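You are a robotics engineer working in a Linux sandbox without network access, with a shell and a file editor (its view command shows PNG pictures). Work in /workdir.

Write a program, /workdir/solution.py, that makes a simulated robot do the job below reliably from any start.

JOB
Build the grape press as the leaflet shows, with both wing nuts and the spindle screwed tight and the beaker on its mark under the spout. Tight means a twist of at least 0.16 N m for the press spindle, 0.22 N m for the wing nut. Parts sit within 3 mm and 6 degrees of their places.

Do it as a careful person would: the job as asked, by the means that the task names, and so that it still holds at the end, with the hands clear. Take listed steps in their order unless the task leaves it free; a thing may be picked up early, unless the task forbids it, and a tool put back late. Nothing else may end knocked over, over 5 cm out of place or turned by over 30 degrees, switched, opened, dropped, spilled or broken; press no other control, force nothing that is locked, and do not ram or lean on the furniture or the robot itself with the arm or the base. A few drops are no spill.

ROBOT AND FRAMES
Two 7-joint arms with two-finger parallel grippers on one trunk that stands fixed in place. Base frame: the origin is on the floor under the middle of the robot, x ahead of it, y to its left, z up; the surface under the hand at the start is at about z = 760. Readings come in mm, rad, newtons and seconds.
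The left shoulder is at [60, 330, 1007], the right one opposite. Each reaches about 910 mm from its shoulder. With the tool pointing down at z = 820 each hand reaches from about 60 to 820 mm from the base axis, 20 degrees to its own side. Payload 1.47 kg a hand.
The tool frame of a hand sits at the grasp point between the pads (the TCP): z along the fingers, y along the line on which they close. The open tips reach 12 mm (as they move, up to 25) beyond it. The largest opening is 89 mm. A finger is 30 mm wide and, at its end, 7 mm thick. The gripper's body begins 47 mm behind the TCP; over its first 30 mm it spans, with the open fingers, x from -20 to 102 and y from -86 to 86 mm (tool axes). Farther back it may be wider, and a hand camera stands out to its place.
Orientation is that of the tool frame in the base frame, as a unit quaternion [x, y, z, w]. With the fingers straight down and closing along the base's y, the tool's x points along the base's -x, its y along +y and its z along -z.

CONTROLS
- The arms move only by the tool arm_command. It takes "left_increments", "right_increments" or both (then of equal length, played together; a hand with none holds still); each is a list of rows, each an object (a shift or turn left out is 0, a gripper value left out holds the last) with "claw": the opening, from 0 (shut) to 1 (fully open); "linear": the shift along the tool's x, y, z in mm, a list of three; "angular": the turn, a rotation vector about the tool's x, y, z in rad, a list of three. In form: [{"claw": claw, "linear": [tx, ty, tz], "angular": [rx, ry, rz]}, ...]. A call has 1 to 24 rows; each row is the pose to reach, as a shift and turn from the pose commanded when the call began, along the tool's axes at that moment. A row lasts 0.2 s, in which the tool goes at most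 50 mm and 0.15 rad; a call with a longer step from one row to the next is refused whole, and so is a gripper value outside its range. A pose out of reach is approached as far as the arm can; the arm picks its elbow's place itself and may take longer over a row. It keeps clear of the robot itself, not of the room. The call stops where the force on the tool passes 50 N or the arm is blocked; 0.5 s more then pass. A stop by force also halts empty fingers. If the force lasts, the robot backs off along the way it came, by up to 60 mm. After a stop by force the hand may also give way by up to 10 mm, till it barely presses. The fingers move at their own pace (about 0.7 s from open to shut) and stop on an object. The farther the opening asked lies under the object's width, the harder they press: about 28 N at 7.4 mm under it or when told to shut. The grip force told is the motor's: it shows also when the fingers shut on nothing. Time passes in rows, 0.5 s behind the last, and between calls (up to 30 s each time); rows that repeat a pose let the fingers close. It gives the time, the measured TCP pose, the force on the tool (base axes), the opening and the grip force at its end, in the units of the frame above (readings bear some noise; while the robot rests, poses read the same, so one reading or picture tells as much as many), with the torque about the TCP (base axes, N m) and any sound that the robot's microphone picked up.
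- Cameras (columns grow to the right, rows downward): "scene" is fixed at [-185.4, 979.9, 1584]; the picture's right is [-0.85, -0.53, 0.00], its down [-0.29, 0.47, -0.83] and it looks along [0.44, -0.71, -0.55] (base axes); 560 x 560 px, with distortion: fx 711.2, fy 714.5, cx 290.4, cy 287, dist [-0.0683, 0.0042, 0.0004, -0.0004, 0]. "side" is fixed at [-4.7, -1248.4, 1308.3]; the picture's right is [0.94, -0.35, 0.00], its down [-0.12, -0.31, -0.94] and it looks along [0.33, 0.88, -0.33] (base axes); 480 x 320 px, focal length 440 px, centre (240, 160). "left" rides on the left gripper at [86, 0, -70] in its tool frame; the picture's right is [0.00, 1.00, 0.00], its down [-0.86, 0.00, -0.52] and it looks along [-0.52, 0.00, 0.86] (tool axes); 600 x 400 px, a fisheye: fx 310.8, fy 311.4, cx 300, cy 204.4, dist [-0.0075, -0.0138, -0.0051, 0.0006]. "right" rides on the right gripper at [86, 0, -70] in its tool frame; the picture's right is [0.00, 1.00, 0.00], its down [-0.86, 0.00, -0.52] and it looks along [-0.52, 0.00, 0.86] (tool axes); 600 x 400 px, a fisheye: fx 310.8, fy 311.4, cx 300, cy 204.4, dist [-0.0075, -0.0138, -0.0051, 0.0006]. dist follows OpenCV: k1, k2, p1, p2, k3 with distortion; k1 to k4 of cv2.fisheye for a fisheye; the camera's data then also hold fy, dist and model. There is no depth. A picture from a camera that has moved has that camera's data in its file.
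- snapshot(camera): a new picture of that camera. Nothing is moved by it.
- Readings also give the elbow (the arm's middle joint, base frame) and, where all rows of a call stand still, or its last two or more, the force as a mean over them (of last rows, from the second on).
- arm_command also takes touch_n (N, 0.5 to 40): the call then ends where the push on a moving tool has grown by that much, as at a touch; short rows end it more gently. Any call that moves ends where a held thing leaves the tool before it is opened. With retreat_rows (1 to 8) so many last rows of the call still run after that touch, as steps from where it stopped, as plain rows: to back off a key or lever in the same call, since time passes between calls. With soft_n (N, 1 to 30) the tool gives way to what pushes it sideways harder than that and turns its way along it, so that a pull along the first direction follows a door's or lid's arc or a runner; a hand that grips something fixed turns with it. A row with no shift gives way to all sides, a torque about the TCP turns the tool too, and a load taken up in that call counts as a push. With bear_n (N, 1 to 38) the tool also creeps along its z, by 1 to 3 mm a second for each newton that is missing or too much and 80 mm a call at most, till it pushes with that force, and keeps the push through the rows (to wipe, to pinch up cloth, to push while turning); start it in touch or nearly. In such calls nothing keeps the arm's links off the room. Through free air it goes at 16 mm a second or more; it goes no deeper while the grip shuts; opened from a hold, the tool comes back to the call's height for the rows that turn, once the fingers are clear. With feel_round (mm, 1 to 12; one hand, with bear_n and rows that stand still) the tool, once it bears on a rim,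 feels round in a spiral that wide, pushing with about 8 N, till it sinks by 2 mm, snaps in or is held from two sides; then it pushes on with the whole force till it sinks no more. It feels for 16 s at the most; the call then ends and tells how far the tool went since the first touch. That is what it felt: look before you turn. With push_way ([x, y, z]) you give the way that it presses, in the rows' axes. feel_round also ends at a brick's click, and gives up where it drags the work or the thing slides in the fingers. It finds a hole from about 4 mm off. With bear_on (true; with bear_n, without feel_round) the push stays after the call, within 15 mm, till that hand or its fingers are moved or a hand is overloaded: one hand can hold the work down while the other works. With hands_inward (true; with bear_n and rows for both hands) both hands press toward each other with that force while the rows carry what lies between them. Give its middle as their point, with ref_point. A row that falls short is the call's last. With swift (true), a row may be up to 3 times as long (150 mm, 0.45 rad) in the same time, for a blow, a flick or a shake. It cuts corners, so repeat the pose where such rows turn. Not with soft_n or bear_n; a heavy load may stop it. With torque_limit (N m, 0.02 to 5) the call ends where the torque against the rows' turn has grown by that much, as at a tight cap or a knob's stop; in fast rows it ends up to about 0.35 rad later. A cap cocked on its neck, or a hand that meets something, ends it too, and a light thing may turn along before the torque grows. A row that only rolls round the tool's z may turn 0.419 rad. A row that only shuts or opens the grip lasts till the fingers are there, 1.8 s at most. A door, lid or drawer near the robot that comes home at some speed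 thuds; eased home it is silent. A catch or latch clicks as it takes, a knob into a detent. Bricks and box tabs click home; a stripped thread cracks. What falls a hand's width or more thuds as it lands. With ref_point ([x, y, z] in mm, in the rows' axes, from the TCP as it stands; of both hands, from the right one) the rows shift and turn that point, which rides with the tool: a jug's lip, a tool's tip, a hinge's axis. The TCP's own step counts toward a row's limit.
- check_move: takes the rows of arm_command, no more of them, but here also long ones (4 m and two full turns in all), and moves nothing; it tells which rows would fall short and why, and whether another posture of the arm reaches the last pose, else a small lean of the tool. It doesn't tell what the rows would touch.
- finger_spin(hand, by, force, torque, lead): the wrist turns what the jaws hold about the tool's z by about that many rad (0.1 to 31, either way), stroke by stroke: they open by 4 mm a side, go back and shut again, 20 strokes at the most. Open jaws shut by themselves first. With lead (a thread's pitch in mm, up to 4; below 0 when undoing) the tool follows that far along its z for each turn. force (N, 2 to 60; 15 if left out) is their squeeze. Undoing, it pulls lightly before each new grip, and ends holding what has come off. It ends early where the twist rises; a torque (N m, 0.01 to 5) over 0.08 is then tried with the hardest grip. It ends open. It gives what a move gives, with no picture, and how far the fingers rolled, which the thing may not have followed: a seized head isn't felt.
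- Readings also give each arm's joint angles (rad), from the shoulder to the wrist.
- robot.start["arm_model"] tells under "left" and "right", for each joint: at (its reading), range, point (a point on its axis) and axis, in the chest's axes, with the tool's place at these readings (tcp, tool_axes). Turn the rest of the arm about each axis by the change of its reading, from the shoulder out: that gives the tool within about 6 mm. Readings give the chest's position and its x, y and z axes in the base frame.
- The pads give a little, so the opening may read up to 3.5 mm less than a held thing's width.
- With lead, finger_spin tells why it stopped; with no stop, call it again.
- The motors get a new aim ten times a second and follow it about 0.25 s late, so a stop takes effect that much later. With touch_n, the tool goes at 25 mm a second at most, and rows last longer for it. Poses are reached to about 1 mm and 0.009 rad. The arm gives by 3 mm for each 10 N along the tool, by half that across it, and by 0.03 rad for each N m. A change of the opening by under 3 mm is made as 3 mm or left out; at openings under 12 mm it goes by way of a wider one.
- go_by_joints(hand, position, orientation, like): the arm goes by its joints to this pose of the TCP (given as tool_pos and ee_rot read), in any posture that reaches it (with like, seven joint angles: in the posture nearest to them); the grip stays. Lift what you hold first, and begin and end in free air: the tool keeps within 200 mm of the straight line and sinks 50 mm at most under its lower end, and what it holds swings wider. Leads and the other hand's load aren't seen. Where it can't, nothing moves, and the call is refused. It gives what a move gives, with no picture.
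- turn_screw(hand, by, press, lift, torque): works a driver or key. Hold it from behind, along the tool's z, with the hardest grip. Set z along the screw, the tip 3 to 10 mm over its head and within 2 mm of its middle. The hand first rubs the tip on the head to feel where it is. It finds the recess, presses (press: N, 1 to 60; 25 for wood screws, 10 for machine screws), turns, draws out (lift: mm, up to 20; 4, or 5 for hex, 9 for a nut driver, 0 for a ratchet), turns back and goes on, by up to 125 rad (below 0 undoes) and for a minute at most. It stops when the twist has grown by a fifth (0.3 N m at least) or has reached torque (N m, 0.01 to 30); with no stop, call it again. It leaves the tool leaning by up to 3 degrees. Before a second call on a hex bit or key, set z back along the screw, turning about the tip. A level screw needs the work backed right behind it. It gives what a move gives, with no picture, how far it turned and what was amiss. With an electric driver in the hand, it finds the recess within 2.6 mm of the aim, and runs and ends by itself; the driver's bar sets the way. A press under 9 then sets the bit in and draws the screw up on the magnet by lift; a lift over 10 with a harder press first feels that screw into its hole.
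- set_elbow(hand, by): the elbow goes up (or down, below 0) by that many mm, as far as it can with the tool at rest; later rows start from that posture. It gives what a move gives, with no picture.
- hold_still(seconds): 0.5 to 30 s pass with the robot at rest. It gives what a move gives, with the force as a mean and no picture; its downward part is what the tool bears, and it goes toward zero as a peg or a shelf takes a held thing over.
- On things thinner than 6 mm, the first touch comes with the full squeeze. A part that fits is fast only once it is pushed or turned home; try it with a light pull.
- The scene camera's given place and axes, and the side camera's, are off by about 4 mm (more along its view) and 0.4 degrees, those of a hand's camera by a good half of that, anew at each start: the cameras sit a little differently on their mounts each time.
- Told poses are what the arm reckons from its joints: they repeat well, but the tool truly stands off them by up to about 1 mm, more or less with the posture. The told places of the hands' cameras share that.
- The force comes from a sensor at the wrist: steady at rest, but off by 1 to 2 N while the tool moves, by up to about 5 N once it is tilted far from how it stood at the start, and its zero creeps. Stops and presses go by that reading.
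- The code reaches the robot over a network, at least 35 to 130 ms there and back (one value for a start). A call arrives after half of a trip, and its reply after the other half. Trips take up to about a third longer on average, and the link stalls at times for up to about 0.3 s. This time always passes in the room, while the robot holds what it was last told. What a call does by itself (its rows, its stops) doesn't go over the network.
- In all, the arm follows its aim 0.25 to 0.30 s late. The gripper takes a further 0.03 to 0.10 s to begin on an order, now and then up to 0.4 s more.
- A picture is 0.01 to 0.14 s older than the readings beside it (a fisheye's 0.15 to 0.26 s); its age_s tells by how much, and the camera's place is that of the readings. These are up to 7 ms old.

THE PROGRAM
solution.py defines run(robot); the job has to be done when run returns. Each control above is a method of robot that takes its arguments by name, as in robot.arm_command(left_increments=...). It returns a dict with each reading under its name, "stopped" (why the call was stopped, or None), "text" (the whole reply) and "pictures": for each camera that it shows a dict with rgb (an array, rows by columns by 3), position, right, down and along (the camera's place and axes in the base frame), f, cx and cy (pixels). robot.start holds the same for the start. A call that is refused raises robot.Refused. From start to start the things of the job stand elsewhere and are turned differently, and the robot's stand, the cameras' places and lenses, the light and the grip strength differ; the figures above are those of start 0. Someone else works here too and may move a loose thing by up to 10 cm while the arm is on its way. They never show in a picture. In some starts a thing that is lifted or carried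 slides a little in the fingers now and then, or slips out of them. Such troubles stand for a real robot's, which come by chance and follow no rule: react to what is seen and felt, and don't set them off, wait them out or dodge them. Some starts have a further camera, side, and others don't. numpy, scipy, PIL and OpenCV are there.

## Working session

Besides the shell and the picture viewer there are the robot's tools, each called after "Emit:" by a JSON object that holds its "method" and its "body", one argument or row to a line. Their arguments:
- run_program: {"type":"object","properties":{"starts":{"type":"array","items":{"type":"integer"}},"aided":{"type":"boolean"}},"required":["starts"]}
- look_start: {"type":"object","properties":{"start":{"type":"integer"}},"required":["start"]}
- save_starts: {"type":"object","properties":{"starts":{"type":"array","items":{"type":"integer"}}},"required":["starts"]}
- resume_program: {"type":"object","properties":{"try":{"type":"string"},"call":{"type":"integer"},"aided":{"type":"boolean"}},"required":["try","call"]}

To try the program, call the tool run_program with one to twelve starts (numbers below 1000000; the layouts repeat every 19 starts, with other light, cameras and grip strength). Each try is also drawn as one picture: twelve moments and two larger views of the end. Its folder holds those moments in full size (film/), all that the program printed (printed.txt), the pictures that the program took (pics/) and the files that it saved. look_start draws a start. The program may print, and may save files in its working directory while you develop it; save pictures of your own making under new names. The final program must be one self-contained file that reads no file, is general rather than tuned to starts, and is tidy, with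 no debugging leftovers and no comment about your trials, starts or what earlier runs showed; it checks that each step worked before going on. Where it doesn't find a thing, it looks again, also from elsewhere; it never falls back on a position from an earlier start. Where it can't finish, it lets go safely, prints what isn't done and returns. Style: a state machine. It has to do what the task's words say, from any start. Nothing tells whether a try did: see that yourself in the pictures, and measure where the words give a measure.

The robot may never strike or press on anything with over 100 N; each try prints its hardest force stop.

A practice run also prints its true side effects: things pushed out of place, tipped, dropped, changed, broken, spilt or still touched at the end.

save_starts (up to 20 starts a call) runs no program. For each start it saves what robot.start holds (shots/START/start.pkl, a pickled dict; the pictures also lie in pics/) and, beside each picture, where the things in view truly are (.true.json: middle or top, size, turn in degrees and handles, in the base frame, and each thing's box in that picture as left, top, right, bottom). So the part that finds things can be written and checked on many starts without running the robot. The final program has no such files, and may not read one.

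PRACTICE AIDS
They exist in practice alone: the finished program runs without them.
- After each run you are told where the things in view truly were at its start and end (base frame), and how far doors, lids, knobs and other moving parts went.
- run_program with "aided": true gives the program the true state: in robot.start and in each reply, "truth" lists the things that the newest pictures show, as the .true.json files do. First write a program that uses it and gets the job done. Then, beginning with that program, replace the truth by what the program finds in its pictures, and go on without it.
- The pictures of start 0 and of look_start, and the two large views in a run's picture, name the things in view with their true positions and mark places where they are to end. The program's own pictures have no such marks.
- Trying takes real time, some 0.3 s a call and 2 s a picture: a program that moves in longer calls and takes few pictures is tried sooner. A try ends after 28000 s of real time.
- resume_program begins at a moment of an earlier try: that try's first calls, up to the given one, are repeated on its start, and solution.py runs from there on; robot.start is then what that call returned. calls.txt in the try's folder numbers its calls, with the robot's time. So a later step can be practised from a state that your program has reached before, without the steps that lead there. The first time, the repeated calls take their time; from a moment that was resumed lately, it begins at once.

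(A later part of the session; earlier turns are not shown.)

Emit:
{"method": "run_program", "body": {
  "starts": [1,2,3,4,5,6,7,8,9,10,11,12],
  "aided": true
}}

```text
start 1: the program ran to its end; ended at 48 s after 36 calls; force stops 0; side effects: none; picture: runs/006_start1/film.png
truly, at the start (base frame, mm): grape press base middle [466.0, -128.0, 862.0], turned -87.0 degrees; oak stave middle [330.0, 260.0, 808.0], turned -89.0 degrees; oak stave middle [331.0, 208.0, 808.0], turned -89.0 degrees; oak stave middle [332.0, 156.0, 808.0], turned -89.0 degrees; oak stave middle [333.0, 104.0, 808.0], turned -89.0 degrees; oak stave middle [334.0, 52.0, 808.0], turned -89.0 degrees; oak stave middle [385.0, 261.0, 808.0], turned -89.0 degrees; oak stave middle [386.0, 209.0, 808.0], turned -89.0 degrees; oak stave middle [387.0, 157.0, 808.0], turned -89.0 degrees; oak stave middle [388.0, 105.0, 808.0], turned -89.0 degrees; oak stave middle [389.0, 53.0, 808.0], turned -89.0 degrees; pressing plunger middle [567.0, 266.0, 808.0], turned 101.0 degrees; press yoke middle [447.0, 158.0, 779.0], turned -89.0 degrees; lower hoop middle [375.0, -372.0, 778.0], turned -90.0 degrees; top ring middle [531.0, -372.0, 779.0], turned -90.0 degrees; juice beaker middle [516.0, -524.0, 790.0], turned 158.0 degrees
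truly, at the end (base frame, mm): grape press base middle [466.0, -128.0, 862.0], turned -87.0 degrees; oak stave middle [330.0, 260.0, 808.0], turned -89.0 degrees; oak stave middle [331.0, 208.0, 808.0], turned -89.0 degrees; oak stave middle [332.0, 156.0, 808.0], turned -89.0 degrees; oak stave middle [333.0, 104.0, 808.0], turned -89.0 degrees; oak stave middle [334.0, 52.0, 808.0], turned -89.0 degrees; oak stave middle [385.0, 261.0, 808.0], turned -89.0 degrees; oak stave middle [386.0, 209.0, 808.0], turned -89.0 degrees; oak stave middle [387.0, 157.0, 808.0], turned -89.0 degrees; oak stave middle [388.0, 105.0, 808.0], turned -89.0 degrees; oak stave middle [389.0, 53.0, 808.0], turned -89.0 degrees; pressing plunger middle [567.0, 266.0, 808.0], turned 101.0 degrees; press yoke middle [447.0, 158.0, 779.0], turned -89.0 degrees; lower hoop middle [375.0, -372.0, 778.0], turned -90.0 degrees; top ring middle [531.0, -372.0, 779.0], turned -90.0 degrees; juice beaker middle [516.0, -524.0, 790.0], turned 158.0 degrees
s1 [-2.92  3.86 -0.39 -2.15 -0.9  -5.11] [ 0.38  1.15  0.31  0.38 -0.35  2.03  2.93] None

start 2: the program ran to its end; ended at 46 s after 36 calls; force stops 0; side effects: none; picture: runs/006_start2/film.png
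truly, at the start (base frame, mm): grape press base middle [416.0, -73.0, 862.0], turned -94.0 degrees; oak stave middle [278.0, 324.0, 808.0], turned -90.0 degrees; oak stave middle [278.0, 272.0, 808.0], turned -90.0 degrees; oak stave middle [278.0, 220.0, 808.0], turned -90.0 degrees; oak stave middle [278.0, 168.0, 808.0], turned -90.0 degrees; oak stave middle [278.0, 116.0, 808.0], turned -90.0 degrees; oak stave middle [333.0, 324.0, 808.0], turned -90.0 degrees; oak stave middle [333.0, 272.0, 808.0], turned -90.0 degrees; oak stave middle [333.0, 220.0, 808.0], turned -90.0 degrees; oak stave middle [333.0, 168.0, 808.0], turned -90.0 degrees; oak stave middle [333.0, 116.0, 808.0], turned -90.0 degrees; pressing plunger middle [489.0, 304.0, 808.0], turned 8.0 degrees; press yoke middle [393.0, 220.0, 779.0], turned -90.0 degrees; lower hoop middle [288.0, -306.0, 778.0], turned 162.0 degrees; top ring middle [481.0, -322.0, 779.0], turned -90.0 degrees; juice beaker middle [481.0, -504.0, 786.0], turned -122.0 degrees
truly, at the end (base frame, mm): grape press base middle [416.0, -73.0, 862.0], turned -94.0 degrees; oak stave middle [278.0, 324.0, 808.0], turned -90.0 degrees; oak stave middle [278.0, 272.0, 808.0], turned -90.0 degrees; oak stave middle [278.0, 220.0, 808.0], turned -90.0 degrees; oak stave middle [278.0, 168.0, 808.0], turned -90.0 degrees; oak stave middle [278.0, 116.0, 808.0], turned -90.0 degrees; oak stave middle [333.0, 324.0, 808.0], turned -90.0 degrees; oak stave middle [333.0, 272.0, 808.0], turned -90.0 degrees; oak stave middle [333.0, 220.0, 808.0], turned -90.0 degrees; oak stave middle [333.0, 168.0, 808.0], turned -90.0 degrees; oak stave middle [333.0, 116.0, 808.0], turned -90.0 degrees; pressing plunger middle [489.0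, 304.0, 808.0], turned 8.0 degrees; press yoke middle [393.0, 220.0, 779.0], turned -90.0 degrees; lower hoop middle [288.0, -306.0, 778.0], turned 162.0 degrees; top ring middle [481.0, -322.0, 779.0], turned -90.0 degrees; juice beaker middle [481.0, -504.0, 786.0], turned -122.0 degrees

start 3: the program ran to its end; ended at 46 s after 36 calls; force stops 0; side effects: none; picture: runs/006_start3/film.png
truly, at the start (base frame, mm): grape press base middle [400.0, -132.0, 862.0], turned -91.0 degrees; oak stave middle [286.0, 276.0, 808.0], turned -92.0 degrees; oak stave middle [284.0, 224.0, 808.0], turned -92.0 degrees; oak stave middle [282.0, 172.0, 808.0], turned -92.0 degrees; oak stave middle [280.0, 120.0, 808.0], turned -92.0 degrees; oak stave middle [278.0, 68.0, 808.0], turned -92.0 degrees; oak stave middle [341.0, 273.0, 808.0], turned -92.0 degrees; oak stave middle [339.0, 221.0, 808.0], turned -92.0 degrees; oak stave middle [337.0, 169.0, 808.0], turned -92.0 degrees; oak stave middle [335.0, 118.0, 808.0], turned -92.0 degrees; oak stave middle [333.0, 66.0, 808.0], turned -92.0 degrees; pressing plunger middle [497.0, 248.0, 808.0], turned 169.0 degrees; press yoke middle [397.0, 167.0, 779.0], turned -92.0 degrees; lower hoop middle [287.0, -363.0, 778.0], turned 10.0 degrees; top ring middle [481.0, -377.0, 779.0], turned -91.0 degrees; juice beaker middle [477.0, -559.0, 785.0], turned 13.0 degrees
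truly, at the end (base frame, mm): grape press base middle [400.0, -132.0, 862.0], turned -91.0 degrees; oak stave middle [286.0, 276.0, 808.0], turned -92.0 degrees; oak stave middle [284.0, 224.0, 808.0], turned -92.0 degrees; oak stave middle [282.0, 172.0, 808.0], turned -92.0 degrees; oak stave middle [280.0, 120.0, 808.0], turned -92.0 degrees; oak stave middle [278.0, 68.0, 808.0], turned -92.0 degrees; oak stave middle [341.0, 273.0, 808.0], turned -92.0 degrees; oak stave middle [339.0, 221.0, 808.0], turned -92.0 degrees; oak stave middle [337.0, 169.0, 808.0], turned -92.0 degrees; oak stave middle [335.0, 118.0, 808.0], turned -92.0 degrees; oak stave middle [333.0, 66.0, 808.0], turned -92.0 degrees; pressing plunger middle [497.0, 248.0, 808.0], turned 169.0 degrees; press yoke middle [397.0, 167.0, 779.0], turned -92.0 degrees; lower hoop middle [287.0, -363.0, 778.0], turned 10.0 degrees; top ring middle [481.0, -377.0, 779.0], turned -91.0 degrees; juice beaker middle [477.0, -559.0, 785.0], turned 13.0 degrees

start 4: the program ran to its end; ended at 45 s after 36 calls; force stops 0; side effects: none; picture: runs/006_start4/film.png
truly, at the start (base frame, mm): grape press base middle [473.0, -171.0, 862.0], turned -90.0 degrees; oak stave middle [325.0, 219.0, 808.0], turned -90.0 degrees; oak stave middle [326.0, 167.0, 808.0], turned -90.0 degrees; oak stave middle [326.0, 115.0, 808.0], turned -90.0 degrees; oak stave middle [326.0, 63.0, 808.0], turned -90.0 degrees; oak stave middle [327.0, 11.0, 808.0], turned -90.0 degrees; oak stave middle [380.0, 219.0, 808.0], turned -90.0 degrees; oak stave middle [381.0, 167.0, 808.0], turned -90.0 degrees; oak stave middle [381.0, 115.0, 808.0], turned -90.0 degrees; oak stave middle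 [381.0, 63.0, 808.0], turned -90.0 degrees; oak stave middle [382.0, 11.0, 808.0], turned -90.0 degrees; pressing plunger middle [548.0, 149.0, 808.0], turned -25.0 degrees; press yoke middle [441.0, 116.0, 779.0], turned -90.0 degrees; lower hoop middle [323.0, -421.0, 778.0], turned -92.0 degrees; top ring middle [535.0, -394.0, 779.0], turned -166.0 degrees; juice beaker middle [539.0, -608.0, 784.0], turned -173.0 degrees
truly, at the end (base frame, mm): grape press base middle [473.0, -171.0, 862.0], turned -90.0 degrees; oak stave middle [325.0, 219.0, 808.0], turned -90.0 degrees; oak stave middle [326.0, 167.0, 808.0], turned -90.0 degrees; oak stave middle [326.0, 115.0, 808.0], turned -90.0 degrees; oak stave middle [326.0, 63.0, 808.0], turned -90.0 degrees; oak stave middle [327.0, 11.0, 808.0], turned -90.0 degrees; oak stave middle [380.0, 219.0, 808.0], turned -90.0 degrees; oak stave middle [381.0, 167.0, 808.0], turned -90.0 degrees; oak stave middle [381.0, 115.0, 808.0], turned -90.0 degrees; oak stave middle [381.0, 63.0, 808.0], turned -90.0 degrees; oak stave middle [382.0, 11.0, 808.0], turned -90.0 degrees; pressing plunger middle [548.0, 149.0, 808.0], turned -25.0 degrees; press yoke middle [441.0, 116.0, 779.0], turned -90.0 degrees; lower hoop middle [323.0, -421.0, 778.0], turned -92.0 degrees; top ring middle [535.0, -394.0, 779.0], turned -166.0 degrees; juice beaker middle [539.0, -608.0, 784.0], turned -173.0 degrees

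start 5: the program ran to its end; ended at 44 s after 36 calls; force stops 0; side effects: none; picture: runs/006_start5/film.png
truly, at the start (base frame, mm): grape press base middle [489.0, -132.0, 862.0], turned -92.0 degrees; oak stave middle [382.0, 289.0, 808.0], turned -93.0 degrees; oak stave middle [380.0, 237.0, 808.0], turned -93.0 degrees; oak stave middle [377.0, 185.0, 808.0], turned -93.0 degrees; oak stave middle [374.0, 133.0, 808.0], turned -93.0 degrees; oak stave middle [372.0, 81.0, 808.0], turned -93.0 degrees; oak stave middle [437.0, 286.0, 808.0], turned -93.0 degrees; oak stave middle [435.0, 234.0, 808.0], turned -93.0 degrees; oak stave middle [432.0, 182.0, 808.0], turned -93.0 degrees; oak stave middle [429.0, 130.0, 808.0], turned -93.0 degrees; oak stave middle [427.0, 78.0, 808.0], turned -93.0 degrees; pressing plunger middle [593.0, 257.0, 808.0], turned 98.0 degrees; press yoke middle [492.0, 179.0, 779.0], turned -93.0 degrees; lower hoop middle [426.0, -381.0, 778.0], turned -89.0 degrees; top ring middle [582.0, -378.0, 779.0], turned -89.0 degrees; juice beaker middle [551.0, -563.0, 785.0], turned -28.0 degrees
truly, at the end (base frame, mm): grape press base middle [489.0, -132.0, 862.0], turned -92.0 degrees; oak stave middle [382.0, 289.0, 808.0], turned -93.0 degrees; oak stave middle [380.0, 237.0, 808.0], turned -93.0 degrees; oak stave middle [377.0, 185.0, 808.0], turned -93.0 degrees; oak stave middle [374.0, 133.0, 808.0], turned -93.0 degrees; oak stave middle [372.0, 81.0, 808.0], turned -93.0 degrees; oak stave middle [437.0, 286.0, 808.0], turned -93.0 degrees; oak stave middle [435.0, 234.0, 808.0], turned -93.0 degrees; oak stave middle [432.0, 182.0, 808.0], turned -93.0 degrees; oak stave middle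 [429.0, 130.0, 808.0], turned -93.0 degrees; oak stave middle [427.0, 78.0, 808.0], turned -93.0 degrees; pressing plunger middle [593.0, 257.0, 808.0], turned 98.0 degrees; press yoke middle [492.0, 179.0, 779.0], turned -93.0 degrees; lower hoop middle [426.0, -381.0, 778.0], turned -89.0 degrees; top ring middle [582.0, -378.0, 779.0], turned -89.0 degrees; juice beaker middle [551.0, -563.0, 785.0], turned -28.0 degrees
s0 [-1.07  0.38 -2.65  0.21  0.4   0.13] [-0.11  0.55  0.6   1.54 -0.36  1.19  2.15] None

start 6: the program ran to its end; ended at 47 s after 36 calls; force stops 0; side effects: none; picture: runs/006_start6/film.png
truly, at the start (base frame, mm): grape press base middle [485.0, -52.0, 862.0], turned -91.0 degrees; oak stave middle [378.0, 324.0, 808.0], turned -90.0 degrees; oak stave middle [378.0, 272.0, 808.0], turned -90.0 degrees; oak stave middle [378.0, 220.0, 808.0], turned -90.0 degrees; oak stave middle [378.0, 168.0, 808.0], turned -90.0 degrees; oak stave middle [378.0, 116.0, 808.0], turned -90.0 degrees; oak stave middle [433.0, 324.0, 808.0], turned -90.0 degrees; oak stave middle [433.0, 272.0, 808.0], turned -90.0 degrees; oak stave middle [433.0, 220.0, 808.0], turned -90.0 degrees; oak stave middle [433.0, 168.0, 808.0], turned -90.0 degrees; oak stave middle [433.0, 116.0, 808.0], turned -90.0 degrees; pressing plunger middle [622.0, 332.0, 808.0], turned 174.0 degrees; press yoke middle [493.0, 220.0, 779.0], turned -90.0 degrees; lower hoop middle [425.0, -322.0, 778.0], turned -90.0 degrees; top ring middle [581.0, -322.0, 779.0], turned -90.0 degrees; juice beaker middle [588.0, -461.0, 790.0], turned -90.0 degrees
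truly, at the end (base frame, mm): grape press base middle [485.0, -52.0, 862.0], turned -91.0 degrees; oak stave middle [378.0, 324.0, 808.0], turned -90.0 degrees; oak stave middle [378.0, 272.0, 808.0], turned -90.0 degrees; oak stave middle [378.0, 220.0, 808.0], turned -90.0 degrees; oak stave middle [378.0, 168.0, 808.0], turned -90.0 degrees; oak stave middle [378.0, 116.0, 808.0], turned -90.0 degrees; oak stave middle [433.0, 324.0, 808.0], turned -90.0 degrees; oak stave middle [433.0, 272.0, 808.0], turned -90.0 degrees; oak stave middle [433.0, 220.0, 808.0], turned -90.0 degrees; oak stave middle [433.0, 168.0, 808.0], turned -90.0 degrees; oak stave middle [433.0, 116.0, 808.0], turned -90.0 degrees; pressing plunger middle [622.0, 332.0, 808.0], turned 174.0 degrees; press yoke middle [493.0, 220.0, 779.0], turned -90.0 degrees; lower hoop middle [425.0, -322.0, 778.0], turned -90.0 degrees; top ring middle [581.0, -322.0, 779.0], turned -90.0 degrees; juice beaker middle [588.0, -461.0, 790.0], turned -90.0 degrees
s1 [-2.62 -0.44 -0.19 -0.19 -0.02 -0.31] [ 0.32  1.12  0.05  0.43 -0.17  2.02  2.85] None

start 7: the program ran to its end; ended at 44 s after 36 calls; force stops 0; side effects: none; picture: runs/006_start7/film.png
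truly, at the start (base frame, mm): grape press base middle [450.0, -28.0, 862.0], turned -87.0 degrees; oak stave middle [328.0, 374.0, 808.0], turned -90.0 degrees; oak stave middle [328.0, 322.0, 808.0], turned -90.0 degrees; oak stave middle [328.0, 270.0, 808.0], turned -90.0 degrees; oak stave middle [328.0, 218.0, 808.0], turned -90.0 degrees; oak stave middle [328.0, 166.0, 808.0], turned -90.0 degrees; oak stave middle [383.0, 374.0, 808.0], turned -90.0 degrees; oak stave middle [383.0, 322.0, 808.0], turned -90.0 degrees; oak stave middle [383.0, 270.0, 808.0], turned -90.0 degrees; oak stave middle [383.0, 218.0, 808.0], turned -90.0 degrees; oak stave middle [383.0, 166.0, 808.0], turned -90.0 degrees; pressing plunger middle [543.0, 340.0, 808.0], turned -90.0 degrees; press yoke middle [443.0, 270.0, 779.0], turned -90.0 degrees; lower hoop middle [375.0, -272.0, 778.0], turned -90.0 degrees; top ring middle [531.0, -272.0, 779.0], turned -90.0 degrees; juice beaker middle [537.0, -428.0, 790.0], turned 22.0 degrees
truly, at the end (base frame, mm): grape press base middle [450.0, -28.0, 862.0], turned -87.0 degrees; oak stave middle [328.0, 374.0, 808.0], turned -90.0 degrees; oak stave middle [328.0, 322.0, 808.0], turned -90.0 degrees; oak stave middle [328.0, 270.0, 808.0], turned -90.0 degrees; oak stave middle [328.0, 218.0, 808.0], turned -90.0 degrees; oak stave middle [328.0, 166.0, 808.0], turned -90.0 degrees; oak stave middle [383.0, 374.0, 808.0], turned -90.0 degrees; oak stave middle [383.0, 322.0, 808.0], turned -90.0 degrees; oak stave middle [383.0, 270.0, 808.0], turned -90.0 degrees; oak stave middle [383.0, 218.0, 808.0], turned -90.0 degrees; oak stave middle [383.0, 166.0, 808.0], turned -90.0 degrees; pressing plunger middle [543.0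, 340.0, 808.0], turned -90.0 degrees; press yoke middle [443.0, 270.0, 779.0], turned -90.0 degrees; lower hoop middle [375.0, -272.0, 778.0], turned -90.0 degrees; top ring middle [531.0, -272.0, 779.0], turned -90.0 degrees; juice beaker middle [537.0, -428.0, 790.0], turned 22.0 degrees

start 8: the program ran to its end; ended at 47 s after 36 calls; force stops 0; side effects: none; picture: runs/006_start8/film.png
truly, at the start (base frame, mm): grape press base middle [513.0, -178.0, 862.0], turned -94.0 degrees; oak stave middle [378.0, 224.0, 808.0], turned -90.0 degrees; oak stave middle [378.0, 172.0, 808.0], turned -90.0 degrees; oak stave middle [378.0, 120.0, 808.0], turned -90.0 degrees; oak stave middle [378.0, 68.0, 808.0], turned -90.0 degrees; oak stave middle [378.0, 16.0, 808.0], turned -90.0 degrees; oak stave middle [433.0, 224.0, 808.0], turned -90.0 degrees; oak stave middle [433.0, 172.0, 808.0], turned -90.0 degrees; oak stave middle [433.0, 120.0, 808.0], turned -90.0 degrees; oak stave middle [433.0, 68.0, 808.0], turned -90.0 degrees; oak stave middle [433.0, 16.0, 808.0], turned -90.0 degrees; pressing plunger middle [593.0, 190.0, 808.0], turned -90.0 degrees; press yoke middle [493.0, 120.0, 779.0], turned -90.0 degrees; lower hoop middle [425.0, -422.0, 778.0], turned -90.0 degrees; top ring middle [581.0, -422.0, 779.0], turned -90.0 degrees; juice beaker middle [588.0, -561.0, 790.0], turned -90.0 degrees
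truly, at the end (base frame, mm): grape press base middle [513.0, -178.0, 862.0], turned -94.0 degrees; oak stave middle [378.0, 224.0, 808.0], turned -90.0 degrees; oak stave middle [378.0, 172.0, 808.0], turned -90.0 degrees; oak stave middle [378.0, 120.0, 808.0], turned -90.0 degrees; oak stave middle [378.0, 68.0, 808.0], turned -90.0 degrees; oak stave middle [378.0, 16.0, 808.0], turned -90.0 degrees; oak stave middle [433.0, 224.0, 808.0], turned -90.0 degrees; oak stave middle [433.0, 172.0, 808.0], turned -90.0 degrees; oak stave middle [433.0, 120.0, 808.0], turned -90.0 degrees; oak stave middle [433.0, 68.0, 808.0], turned -90.0 degrees; oak stave middle [433.0, 16.0, 808.0], turned -90.0 degrees; pressing plunger middle [593.0, 190.0, 808.0], turned -90.0 degrees; press yoke middle [493.0, 120.0, 779.0], turned -90.0 degrees; lower hoop middle [425.0, -422.0, 778.0], turned -90.0 degrees; top ring middle [581.0, -422.0, 779.0], turned -90.0 degrees; juice beaker middle [588.0, -561.0, 790.0], turned -90.0 degrees

start 9: the program ran to its end; ended at 44 s after 36 calls; force stops 0; side effects: none; picture: runs/006_start9/film.png
truly, at the start (base frame, mm): grape press base middle [423.0, -70.0, 862.0], turned -90.0 degrees; oak stave middle [273.0, 326.0, 808.0], turned -90.0 degrees; oak stave middle [273.0, 274.0, 808.0], turned -90.0 degrees; oak stave middle [273.0, 222.0, 808.0], turned -90.0 degrees; oak stave middle [273.0, 170.0, 808.0], turned -90.0 degrees; oak stave middle [273.0, 118.0, 808.0], turned -90.0 degrees; oak stave middle [328.0, 326.0, 808.0], turned -90.0 degrees; oak stave middle [328.0, 274.0, 808.0], turned -90.0 degrees; oak stave middle [328.0, 222.0, 808.0], turned -90.0 degrees; oak stave middle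 [328.0, 170.0, 808.0], turned -90.0 degrees; oak stave middle [328.0, 118.0, 808.0], turned -90.0 degrees; pressing plunger middle [513.0, 277.0, 808.0], turned 102.0 degrees; press yoke middle [388.0, 222.0, 779.0], turned -90.0 degrees; lower hoop middle [276.0, -329.0, 778.0], turned 70.0 degrees; top ring middle [486.0, -337.0, 779.0], turned -89.0 degrees; juice beaker middle [476.0, -493.0, 790.0], turned -177.0 degrees
truly, at the end (base frame, mm): grape press base middle [423.0, -70.0, 862.0], turned -90.0 degrees; oak stave middle [273.0, 326.0, 808.0], turned -90.0 degrees; oak stave middle [273.0, 274.0, 808.0], turned -90.0 degrees; oak stave middle [273.0, 222.0, 808.0], turned -90.0 degrees; oak stave middle [273.0, 170.0, 808.0], turned -90.0 degrees; oak stave middle [273.0, 118.0, 808.0], turned -90.0 degrees; oak stave middle [328.0, 326.0, 808.0], turned -90.0 degrees; oak stave middle [328.0, 274.0, 808.0], turned -90.0 degrees; oak stave middle [328.0, 222.0, 808.0], turned -90.0 degrees; oak stave middle [328.0, 170.0, 808.0], turned -90.0 degrees; oak stave middle [328.0, 118.0, 808.0], turned -90.0 degrees; pressing plunger middle [513.0, 277.0, 808.0], turned 102.0 degrees; press yoke middle [388.0, 222.0, 779.0], turned -90.0 degrees; lower hoop middle [276.0, -329.0, 778.0], turned 70.0 degrees; top ring middle [486.0, -337.0, 779.0], turned -89.0 degrees; juice beaker middle [476.0, -493.0, 790.0], turned -177.0 degrees

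start 10: the program ran to its end; ended at 48 s after 36 calls; force stops 0; side effects: none; picture: runs/006_start10/film.png
truly, at the start (base frame, mm): grape press base middle [446.0, -164.0, 862.0], turned -89.0 degrees; oak stave middle [327.0, 223.0, 808.0], turned -90.0 degrees; oak stave middle [327.0, 171.0, 808.0], turned -90.0 degrees; oak stave middle [328.0, 119.0, 808.0], turned -90.0 degrees; oak stave middle [328.0, 67.0, 808.0], turned -90.0 degrees; oak stave middle [328.0, 15.0, 808.0], turned -90.0 degrees; oak stave middle [382.0, 223.0, 808.0], turned -90.0 degrees; oak stave middle [382.0, 171.0, 808.0], turned -90.0 degrees; oak stave middle [383.0, 119.0, 808.0], turned -90.0 degrees; oak stave middle [383.0, 67.0, 808.0], turned -90.0 degrees; oak stave middle [383.0, 15.0, 808.0], turned -90.0 degrees; pressing plunger middle [557.0, 172.0, 808.0], turned 147.0 degrees; press yoke middle [443.0, 119.0, 779.0], turned -90.0 degrees; lower hoop middle [374.0, -425.0, 778.0], turned -89.0 degrees; top ring middle [530.0, -421.0, 779.0], turned -89.0 degrees; juice beaker middle [476.0, -549.0, 790.0], turned -3.0 degrees
truly, at the end (base frame, mm): grape press base middle [446.0, -164.0, 862.0], turned -89.0 degrees; oak stave middle [327.0, 223.0, 808.0], turned -90.0 degrees; oak stave middle [327.0, 171.0, 808.0], turned -90.0 degrees; oak stave middle [328.0, 119.0, 808.0], turned -90.0 degrees; oak stave middle [328.0, 67.0, 808.0], turned -90.0 degrees; oak stave middle [328.0, 15.0, 808.0], turned -90.0 degrees; oak stave middle [382.0, 223.0, 808.0], turned -90.0 degrees; oak stave middle [382.0, 171.0, 808.0], turned -90.0 degrees; oak stave middle [383.0, 119.0, 808.0], turned -90.0 degrees; oak stave middle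 [383.0, 67.0, 808.0], turned -90.0 degrees; oak stave middle [383.0, 15.0, 808.0], turned -90.0 degrees; pressing plunger middle [557.0, 172.0, 808.0], turned 147.0 degrees; press yoke middle [443.0, 119.0, 779.0], turned -90.0 degrees; lower hoop middle [374.0, -425.0, 778.0], turned -89.0 degrees; top ring middle [530.0, -421.0, 779.0], turned -89.0 degrees; juice beaker middle [476.0, -549.0, 790.0], turned -3.0 degrees
s1 [-0.92  4.66 -0.79 -2.15 -1.16 -4.78] [ 0.43  1.18  0.43  0.33 -0.43  2.06  3.01] None

start 11: the program ran to its end; ended at 45 s after 36 calls; force stops 0; side effects: none; picture: runs/006_start11/film.png
truly, at the start (base frame, mm): grape press base middle [523.0, -120.0, 862.0], turned -90.0 degrees; oak stave middle [378.0, 274.0, 808.0], turned -90.0 degrees; oak stave middle [378.0, 222.0, 808.0], turned -90.0 degrees; oak stave middle [378.0, 170.0, 808.0], turned -90.0 degrees; oak stave middle [378.0, 118.0, 808.0], turned -90.0 degrees; oak stave middle [378.0, 66.0, 808.0], turned -90.0 degrees; oak stave middle [433.0, 274.0, 808.0], turned -90.0 degrees; oak stave middle [433.0, 222.0, 808.0], turned -90.0 degrees; oak stave middle [433.0, 170.0, 808.0], turned -90.0 degrees; oak stave middle [433.0, 118.0, 808.0], turned -90.0 degrees; oak stave middle [433.0, 66.0, 808.0], turned -90.0 degrees; pressing plunger middle [593.0, 240.0, 808.0], turned -90.0 degrees; press yoke middle [473.0, 126.0, 779.0], turned -94.0 degrees; lower hoop middle [386.0, -361.0, 778.0], turned -12.0 degrees; top ring middle [579.0, -395.0, 779.0], turned -93.0 degrees; juice beaker middle [614.0, -565.0, 783.0], turned -69.0 degrees
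truly, at the end (base frame, mm): grape press base middle [523.0, -120.0, 862.0], turned -90.0 degrees; oak stave middle [378.0, 274.0, 808.0], turned -90.0 degrees; oak stave middle [378.0, 222.0, 808.0], turned -90.0 degrees; oak stave middle [378.0, 170.0, 808.0], turned -90.0 degrees; oak stave middle [378.0, 118.0, 808.0], turned -90.0 degrees; oak stave middle [378.0, 66.0, 808.0], turned -90.0 degrees; oak stave middle [433.0, 274.0, 808.0], turned -90.0 degrees; oak stave middle [433.0, 222.0, 808.0], turned -90.0 degrees; oak stave middle [433.0, 170.0, 808.0], turned -90.0 degrees; oak stave middle [433.0, 118.0, 808.0], turned -90.0 degrees; oak stave middle [433.0, 66.0, 808.0], turned -90.0 degrees; pressing plunger middle [593.0, 240.0, 808.0], turned -90.0 degrees; press yoke middle [473.0, 126.0, 779.0], turned -94.0 degrees; lower hoop middle [386.0, -361.0, 778.0], turned -12.0 degrees; top ring middle [579.0, -395.0, 779.0], turned -93.0 degrees; juice beaker middle [614.0, -565.0, 783.0], turned -69.0 degrees
s0 [-0.47 -1.72  3.05 -0.19 -0.33  0.11] [-0.01  0.61  0.47  1.38 -0.32  1.22  2.07] None

start 12: the program ran to its end; ended at 44 s after 36 calls; force stops 0; side effects: none; picture: runs/006_start12/film.png
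truly, at the start (base frame, mm): grape press base middle [480.0, -205.0, 862.0], turned -92.0 degrees; oak stave middle [378.0, 174.0, 808.0], turned -90.0 degrees; oak stave middle [378.0, 122.0, 808.0], turned -90.0 degrees; oak stave middle [378.0, 70.0, 808.0], turned -90.0 degrees; oak stave middle [378.0, 18.0, 808.0], turned -90.0 degrees; oak stave middle [378.0, -34.0, 808.0], turned -90.0 degrees; oak stave middle [433.0, 174.0, 808.0], turned -90.0 degrees; oak stave middle [433.0, 122.0, 808.0], turned -90.0 degrees; oak stave middle [433.0, 70.0, 808.0], turned -90.0 degrees; oak stave middle [433.0, 18.0, 808.0], turned -90.0 degrees; oak stave middle [433.0, -34.0, 808.0], turned -90.0 degrees; pressing plunger middle [593.0, 112.0, 808.0], turned -15.0 degrees; press yoke middle [493.0, 70.0, 779.0], turned -90.0 degrees; lower hoop middle [425.0, -472.0, 778.0], turned -90.0 degrees; top ring middle [581.0, -472.0, 779.0], turned -90.0 degrees; juice beaker middle [533.0, -659.0, 784.0], turned -6.0 degrees
truly, at the end (base frame, mm): grape press base middle [480.0, -205.0, 862.0], turned -92.0 degrees; oak stave middle [378.0, 174.0, 808.0], turned -90.0 degrees; oak stave middle [378.0, 122.0, 808.0], turned -90.0 degrees; oak stave middle [378.0, 70.0, 808.0], turned -90.0 degrees; oak stave middle [378.0, 18.0, 808.0], turned -90.0 degrees; oak stave middle [378.0, -34.0, 808.0], turned -90.0 degrees; oak stave middle [433.0, 174.0, 808.0], turned -90.0 degrees; oak stave middle [433.0, 122.0, 808.0], turned -90.0 degrees; oak stave middle [433.0, 70.0, 808.0], turned -90.0 degrees; oak stave middle [433.0, 18.0, 808.0], turned -90.0 degrees; oak stave middle [433.0, -34.0, 808.0], turned -90.0 degrees; pressing plunger middle [593.0, 112.0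, 808.0], turned -15.0 degrees; press yoke middle [493.0, 70.0, 779.0], turned -90.0 degrees; lower hoop middle [425.0, -472.0, 778.0], turned -90.0 degrees; top ring middle [581.0, -472.0, 779.0], turned -90.0 degrees; juice beaker middle [493.0, -719.0, 778.0], turned -13.0 degrees
```

Emit:
{"method": "run_program", "body": {
  "starts": [0,13,14,15,16,17,18],
  "aided": true
}}

```text
start 0: the program ran to its end; ended at 46 s after 36 calls; force stops 0; side effects: none; picture: runs/007_start0/film.png
truly, at the start (base frame, mm): grape press base middle [384.0, -22.0, 862.0], turned -97.0 degrees; oak stave middle [278.0, 374.0, 808.0], turned -90.0 degrees; oak stave middle [278.0, 322.0, 808.0], turned -90.0 degrees; oak stave middle [278.0, 270.0, 808.0], turned -90.0 degrees; oak stave middle [278.0, 218.0, 808.0], turned -90.0 degrees; oak stave middle [278.0, 166.0, 808.0], turned -90.0 degrees; oak stave middle [333.0, 374.0, 808.0], turned -90.0 degrees; oak stave middle [333.0, 322.0, 808.0], turned -90.0 degrees; oak stave middle [333.0, 270.0, 808.0], turned -90.0 degrees; oak stave middle [333.0, 218.0, 808.0], turned -90.0 degrees; oak stave middle [333.0, 166.0, 808.0], turned -90.0 degrees; pressing plunger middle [493.0, 340.0, 808.0], turned -90.0 degrees; press yoke middle [393.0, 270.0, 779.0], turned -90.0 degrees; lower hoop middle [325.0, -272.0, 778.0], turned -90.0 degrees; top ring middle [481.0, -272.0, 779.0], turned -90.0 degrees; juice beaker middle [488.0, -411.0, 790.0], turned -90.0 degrees
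truly, at the end (base frame, mm): grape press base middle [384.0, -22.0, 862.0], turned -97.0 degrees; oak stave middle [278.0, 374.0, 808.0], turned -90.0 degrees; oak stave middle [278.0, 322.0, 808.0], turned -90.0 degrees; oak stave middle [278.0, 270.0, 808.0], turned -90.0 degrees; oak stave middle [278.0, 218.0, 808.0], turned -90.0 degrees; oak stave middle [278.0, 166.0, 808.0], turned -90.0 degrees; oak stave middle [333.0, 374.0, 808.0], turned -90.0 degrees; oak stave middle [333.0, 322.0, 808.0], turned -90.0 degrees; oak stave middle [333.0, 270.0, 808.0], turned -90.0 degrees; oak stave middle [333.0, 218.0, 808.0], turned -90.0 degrees; oak stave middle [333.0, 166.0, 808.0], turned -90.0 degrees; pressing plunger middle [493.0, 340.0, 808.0], turned -90.0 degrees; press yoke middle [393.0, 270.0, 779.0], turned -90.0 degrees; lower hoop middle [325.0, -272.0, 778.0], turned -90.0 degrees; top ring middle [481.0, -272.0, 779.0], turned -90.0 degrees; juice beaker middle [488.0, -411.0, 790.0], turned -90.0 degrees

start 13: the program ran to its end; ended at 47 s after 36 calls; force stops 0; side effects: none; picture: runs/007_start13/film.png
truly, at the start (base frame, mm): grape press base middle [423.0, -120.0, 862.0], turned -90.0 degrees; oak stave middle [278.0, 274.0, 808.0], turned -90.0 degrees; oak stave middle [278.0, 222.0, 808.0], turned -90.0 degrees; oak stave middle [278.0, 170.0, 808.0], turned -90.0 degrees; oak stave middle [278.0, 118.0, 808.0], turned -90.0 degrees; oak stave middle [278.0, 66.0, 808.0], turned -90.0 degrees; oak stave middle [333.0, 274.0, 808.0], turned -90.0 degrees; oak stave middle [333.0, 222.0, 808.0], turned -90.0 degrees; oak stave middle [333.0, 170.0, 808.0], turned -90.0 degrees; oak stave middle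 [333.0, 118.0, 808.0], turned -90.0 degrees; oak stave middle [333.0, 66.0, 808.0], turned -90.0 degrees; pressing plunger middle [493.0, 240.0, 808.0], turned -90.0 degrees; press yoke middle [393.0, 170.0, 779.0], turned -90.0 degrees; lower hoop middle [325.0, -372.0, 778.0], turned -90.0 degrees; top ring middle [481.0, -372.0, 779.0], turned -90.0 degrees; juice beaker middle [488.0, -511.0, 790.0], turned -90.0 degrees
truly, at the end (base frame, mm): grape press base middle [423.0, -120.0, 862.0], turned -90.0 degrees; oak stave middle [278.0, 274.0, 808.0], turned -90.0 degrees; oak stave middle [278.0, 222.0, 808.0], turned -90.0 degrees; oak stave middle [278.0, 170.0, 808.0], turned -90.0 degrees; oak stave middle [278.0, 118.0, 808.0], turned -90.0 degrees; oak stave middle [278.0, 66.0, 808.0], turned -90.0 degrees; oak stave middle [333.0, 274.0, 808.0], turned -90.0 degrees; oak stave middle [333.0, 222.0, 808.0], turned -90.0 degrees; oak stave middle [333.0, 170.0, 808.0], turned -90.0 degrees; oak stave middle [333.0, 118.0, 808.0], turned -90.0 degrees; oak stave middle [333.0, 66.0, 808.0], turned -90.0 degrees; pressing plunger middle [493.0, 240.0, 808.0], turned -90.0 degrees; press yoke middle [393.0, 170.0, 779.0], turned -90.0 degrees; lower hoop middle [325.0, -372.0, 778.0], turned -90.0 degrees; top ring middle [481.0, -372.0, 779.0], turned -90.0 degrees; juice beaker middle [488.0, -511.0, 790.0], turned -90.0 degrees

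start 14: the program ran to its end; ended at 44 s after 36 calls; force stops 0; side effects: none; picture: runs/007_start14/film.png
truly, at the start (base frame, mm): grape press base middle [416.0, -80.0, 862.0], turned -87.0 degrees; oak stave middle [278.0, 324.0, 808.0], turned -90.0 degrees; oak stave middle [278.0, 272.0, 808.0], turned -90.0 degrees; oak stave middle [278.0, 220.0, 808.0], turned -90.0 degrees; oak stave middle [278.0, 168.0, 808.0], turned -90.0 degrees; oak stave middle [278.0, 116.0, 808.0], turned -90.0 degrees; oak stave middle [333.0, 324.0, 808.0], turned -90.0 degrees; oak stave middle [333.0, 272.0, 808.0], turned -90.0 degrees; oak stave middle [333.0, 220.0, 808.0], turned -90.0 degrees; oak stave middle [333.0, 168.0, 808.0], turned -90.0 degrees; oak stave middle [333.0, 116.0, 808.0], turned -90.0 degrees; pressing plunger middle [491.0, 323.0, 808.0], turned -143.0 degrees; press yoke middle [393.0, 220.0, 779.0], turned -90.0 degrees; lower hoop middle [325.0, -322.0, 778.0], turned -90.0 degrees; top ring middle [481.0, -322.0, 779.0], turned -90.0 degrees; juice beaker middle [430.0, -510.0, 784.0], turned -171.0 degrees
truly, at the end (base frame, mm): grape press base middle [416.0, -80.0, 862.0], turned -87.0 degrees; oak stave middle [278.0, 324.0, 808.0], turned -90.0 degrees; oak stave middle [278.0, 272.0, 808.0], turned -90.0 degrees; oak stave middle [278.0, 220.0, 808.0], turned -90.0 degrees; oak stave middle [278.0, 168.0, 808.0], turned -90.0 degrees; oak stave middle [278.0, 116.0, 808.0], turned -90.0 degrees; oak stave middle [333.0, 324.0, 808.0], turned -90.0 degrees; oak stave middle [333.0, 272.0, 808.0], turned -90.0 degrees; oak stave middle [333.0, 220.0, 808.0], turned -90.0 degrees; oak stave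 middle [333.0, 168.0, 808.0], turned -90.0 degrees; oak stave middle [333.0, 116.0, 808.0], turned -90.0 degrees; pressing plunger middle [491.0, 323.0, 808.0], turned -143.0 degrees; press yoke middle [393.0, 220.0, 779.0], turned -90.0 degrees; lower hoop middle [325.0, -322.0, 778.0], turned -90.0 degrees; top ring middle [481.0, -322.0, 779.0], turned -90.0 degrees; juice beaker middle [430.0, -510.0, 784.0], turned -171.0 degrees

start 15: the program ran to its end; ended at 44 s after 36 calls; force stops 0; side effects: none; picture: runs/007_start15/film.png
truly, at the start (base frame, mm): grape press base middle [523.0, -123.0, 862.0], turned -82.0 degrees; oak stave middle [378.0, 274.0, 808.0], turned -90.0 degrees; oak stave middle [378.0, 222.0, 808.0], turned -90.0 degrees; oak stave middle [378.0, 170.0, 808.0], turned -90.0 degrees; oak stave middle [378.0, 118.0, 808.0], turned -90.0 degrees; oak stave middle [378.0, 66.0, 808.0], turned -90.0 degrees; oak stave middle [433.0, 274.0, 808.0], turned -90.0 degrees; oak stave middle [433.0, 222.0, 808.0], turned -90.0 degrees; oak stave middle [433.0, 170.0, 808.0], turned -90.0 degrees; oak stave middle [433.0, 118.0, 808.0], turned -90.0 degrees; oak stave middle [433.0, 66.0, 808.0], turned -90.0 degrees; pressing plunger middle [597.0, 271.0, 808.0], turned -94.0 degrees; press yoke middle [493.0, 170.0, 779.0], turned -90.0 degrees; lower hoop middle [425.0, -372.0, 778.0], turned -90.0 degrees; top ring middle [581.0, -372.0, 779.0], turned -90.0 degrees; juice beaker middle [539.0, -563.0, 783.0], turned 99.0 degrees
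truly, at the end (base frame, mm): grape press base middle [523.0, -123.0, 862.0], turned -82.0 degrees; oak stave middle [378.0, 274.0, 808.0], turned -90.0 degrees; oak stave middle [378.0, 222.0, 808.0], turned -90.0 degrees; oak stave middle [378.0, 170.0, 808.0], turned -90.0 degrees; oak stave middle [378.0, 118.0, 808.0], turned -90.0 degrees; oak stave middle [378.0, 66.0, 808.0], turned -90.0 degrees; oak stave middle [433.0, 274.0, 808.0], turned -90.0 degrees; oak stave middle [433.0, 222.0, 808.0], turned -90.0 degrees; oak stave middle [433.0, 170.0, 808.0], turned -90.0 degrees; oak stave middle [433.0, 118.0, 808.0], turned -90.0 degrees; oak stave middle [433.0, 66.0, 808.0], turned -90.0 degrees; pressing plunger middle [597.0, 271.0, 808.0], turned -94.0 degrees; press yoke middle [493.0, 170.0, 779.0], turned -90.0 degrees; lower hoop middle [425.0, -372.0, 778.0], turned -90.0 degrees; top ring middle [581.0, -372.0, 779.0], turned -90.0 degrees; juice beaker middle [539.0, -563.0, 783.0], turned 99.0 degrees
l0 [-1.77 -2.08  0.46  0.16  0.09 -0.29] [-0.05 -0.28  0.41  2.29 -0.07  0.7   0.41] None
s0 [-1.37 -2.42  0.35 -0.03 -0.16 -0.21] [-0.01  0.62  0.48  1.39 -0.33  1.22  2.08] None

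start 16: the program ran to its end; ended at 46 s after 36 calls; force stops 0; side effects: none; picture: runs/007_start16/film.png
truly, at the start (base frame, mm): grape press base middle [418.0, -24.0, 862.0], turned -87.0 degrees; oak stave middle [274.0, 366.0, 808.0], turned -88.0 degrees; oak stave middle [276.0, 314.0, 808.0], turned -88.0 degrees; oak stave middle [278.0, 262.0, 808.0], turned -88.0 degrees; oak stave middle [280.0, 210.0, 808.0], turned -88.0 degrees; oak stave middle [282.0, 158.0, 808.0], turned -88.0 degrees; oak stave middle [329.0, 368.0, 808.0], turned -88.0 degrees; oak stave middle [331.0, 316.0, 808.0], turned -88.0 degrees; oak stave middle [333.0, 264.0, 808.0], turned -88.0 degrees; oak stave middle [335.0, 212.0, 808.0], turned -88.0 degrees; oak stave middle [337.0, 160.0, 808.0], turned -88.0 degrees; pressing plunger middle [495.0, 370.0, 808.0], turned 89.0 degrees; press yoke middle [393.0, 267.0, 779.0], turned -88.0 degrees; lower hoop middle [325.0, -272.0, 778.0], turned -90.0 degrees; top ring middle [481.0, -272.0, 779.0], turned -90.0 degrees; juice beaker middle [497.0, -469.0, 778.0], turned -42.0 degrees
truly, at the end (base frame, mm): grape press base middle [418.0, -24.0, 862.0], turned -87.0 degrees; oak stave middle [274.0, 366.0, 808.0], turned -88.0 degrees; oak stave middle [276.0, 314.0, 808.0], turned -88.0 degrees; oak stave middle [278.0, 262.0, 808.0], turned -88.0 degrees; oak stave middle [280.0, 210.0, 808.0], turned -88.0 degrees; oak stave middle [282.0, 158.0, 808.0], turned -88.0 degrees; oak stave middle [329.0, 368.0, 808.0], turned -88.0 degrees; oak stave middle [331.0, 316.0, 808.0], turned -88.0 degrees; oak stave middle [333.0, 264.0, 808.0], turned -88.0 degrees; oak stave middle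 [335.0, 212.0, 808.0], turned -88.0 degrees; oak stave middle [337.0, 160.0, 808.0], turned -88.0 degrees; pressing plunger middle [495.0, 370.0, 808.0], turned 89.0 degrees; press yoke middle [393.0, 267.0, 779.0], turned -88.0 degrees; lower hoop middle [325.0, -272.0, 778.0], turned -90.0 degrees; top ring middle [481.0, -272.0, 779.0], turned -90.0 degrees; juice beaker middle [497.0, -469.0, 778.0], turned -42.0 degrees

start 17: the program ran to its end; ended at 51 s after 36 calls; force stops 0; side effects: none; picture: runs/007_start17/film.png
truly, at the start (base frame, mm): grape press base middle [562.0, -112.0, 862.0], turned -90.0 degrees; oak stave middle [428.0, 274.0, 808.0], turned -90.0 degrees; oak stave middle [428.0, 222.0, 808.0], turned -90.0 degrees; oak stave middle [428.0, 170.0, 808.0], turned -90.0 degrees; oak stave middle [428.0, 118.0, 808.0], turned -90.0 degrees; oak stave middle [428.0, 66.0, 808.0], turned -90.0 degrees; oak stave middle [483.0, 274.0, 808.0], turned -90.0 degrees; oak stave middle [483.0, 222.0, 808.0], turned -90.0 degrees; oak stave middle [483.0, 170.0, 808.0], turned -90.0 degrees; oak stave middle [483.0, 118.0, 808.0], turned -90.0 degrees; oak stave middle [483.0, 66.0, 808.0], turned -90.0 degrees; pressing plunger middle [643.0, 240.0, 808.0], turned -90.0 degrees; press yoke middle [543.0, 170.0, 779.0], turned -90.0 degrees; lower hoop middle [459.0, -352.0, 778.0], turned 75.0 degrees; top ring middle [631.0, -372.0, 779.0], turned -90.0 degrees; juice beaker middle [621.0, -525.0, 790.0], turned 58.0 degrees
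truly, at the end (base frame, mm): grape press base middle [562.0, -112.0, 862.0], turned -90.0 degrees; oak stave middle [428.0, 274.0, 808.0], turned -90.0 degrees; oak stave middle [428.0, 222.0, 808.0], turned -90.0 degrees; oak stave middle [428.0, 170.0, 808.0], turned -90.0 degrees; oak stave middle [428.0, 118.0, 808.0], turned -90.0 degrees; oak stave middle [428.0, 66.0, 808.0], turned -90.0 degrees; oak stave middle [483.0, 274.0, 808.0], turned -90.0 degrees; oak stave middle [483.0, 222.0, 808.0], turned -90.0 degrees; oak stave middle [483.0, 170.0, 808.0], turned -90.0 degrees; oak stave middle [483.0, 118.0, 808.0], turned -90.0 degrees; oak stave middle [483.0, 66.0, 808.0], turned -90.0 degrees; pressing plunger middle [643.0, 240.0, 808.0], turned -90.0 degrees; press yoke middle [543.0, 170.0, 779.0], turned -90.0 degrees; lower hoop middle [459.0, -352.0, 778.0], turned 75.0 degrees; top ring middle [631.0, -372.0, 779.0], turned -90.0 degrees; juice beaker middle [621.0, -525.0, 790.0], turned 58.0 degrees

start 18: the program ran to its end; ended at 46 s after 36 calls; force stops 0; side effects: none; picture: runs/007_start18/film.png
truly, at the start (base frame, mm): grape press base middle [460.0, -238.0, 862.0], turned -91.0 degrees; oak stave middle [325.0, 173.0, 808.0], turned -90.0 degrees; oak stave middle [325.0, 121.0, 808.0], turned -90.0 degrees; oak stave middle [324.0, 69.0, 808.0], turned -90.0 degrees; oak stave middle [324.0, 17.0, 808.0], turned -90.0 degrees; oak stave middle [324.0, -35.0, 808.0], turned -90.0 degrees; oak stave middle [380.0, 173.0, 808.0], turned -90.0 degrees; oak stave middle [380.0, 121.0, 808.0], turned -90.0 degrees; oak stave middle [379.0, 69.0, 808.0], turned -90.0 degrees; oak stave middle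 [379.0, 17.0, 808.0], turned -90.0 degrees; oak stave middle [379.0, -35.0, 808.0], turned -90.0 degrees; pressing plunger middle [540.0, 138.0, 808.0], turned -90.0 degrees; press yoke middle [439.0, 68.0, 779.0], turned -90.0 degrees; lower hoop middle [375.0, -472.0, 778.0], turned -90.0 degrees; top ring middle [531.0, -472.0, 779.0], turned -90.0 degrees; juice beaker middle [497.0, -663.0, 783.0], turned -14.0 degrees
truly, at the end (base frame, mm): grape press base middle [460.0, -238.0, 862.0], turned -91.0 degrees; oak stave middle [325.0, 173.0, 808.0], turned -90.0 degrees; oak stave middle [325.0, 121.0, 808.0], turned -90.0 degrees; oak stave middle [324.0, 69.0, 808.0], turned -90.0 degrees; oak stave middle [324.0, 17.0, 808.0], turned -90.0 degrees; oak stave middle [324.0, -35.0, 808.0], turned -90.0 degrees; oak stave middle [380.0, 173.0, 808.0], turned -90.0 degrees; oak stave middle [380.0, 121.0, 808.0], turned -90.0 degrees; oak stave middle [379.0, 69.0, 808.0], turned -90.0 degrees; oak stave middle [379.0, 17.0, 808.0], turned -90.0 degrees; oak stave middle [379.0, -35.0, 808.0], turned -90.0 degrees; pressing plunger middle [540.0, 138.0, 808.0], turned -90.0 degrees; press yoke middle [439.0, 68.0, 779.0], turned -90.0 degrees; lower hoop middle [375.0, -472.0, 778.0], turned -90.0 degrees; top ring middle [531.0, -472.0, 779.0], turned -90.0 degrees; juice beaker middle [497.0, -663.0, 783.0], turned -14.0 degrees
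```

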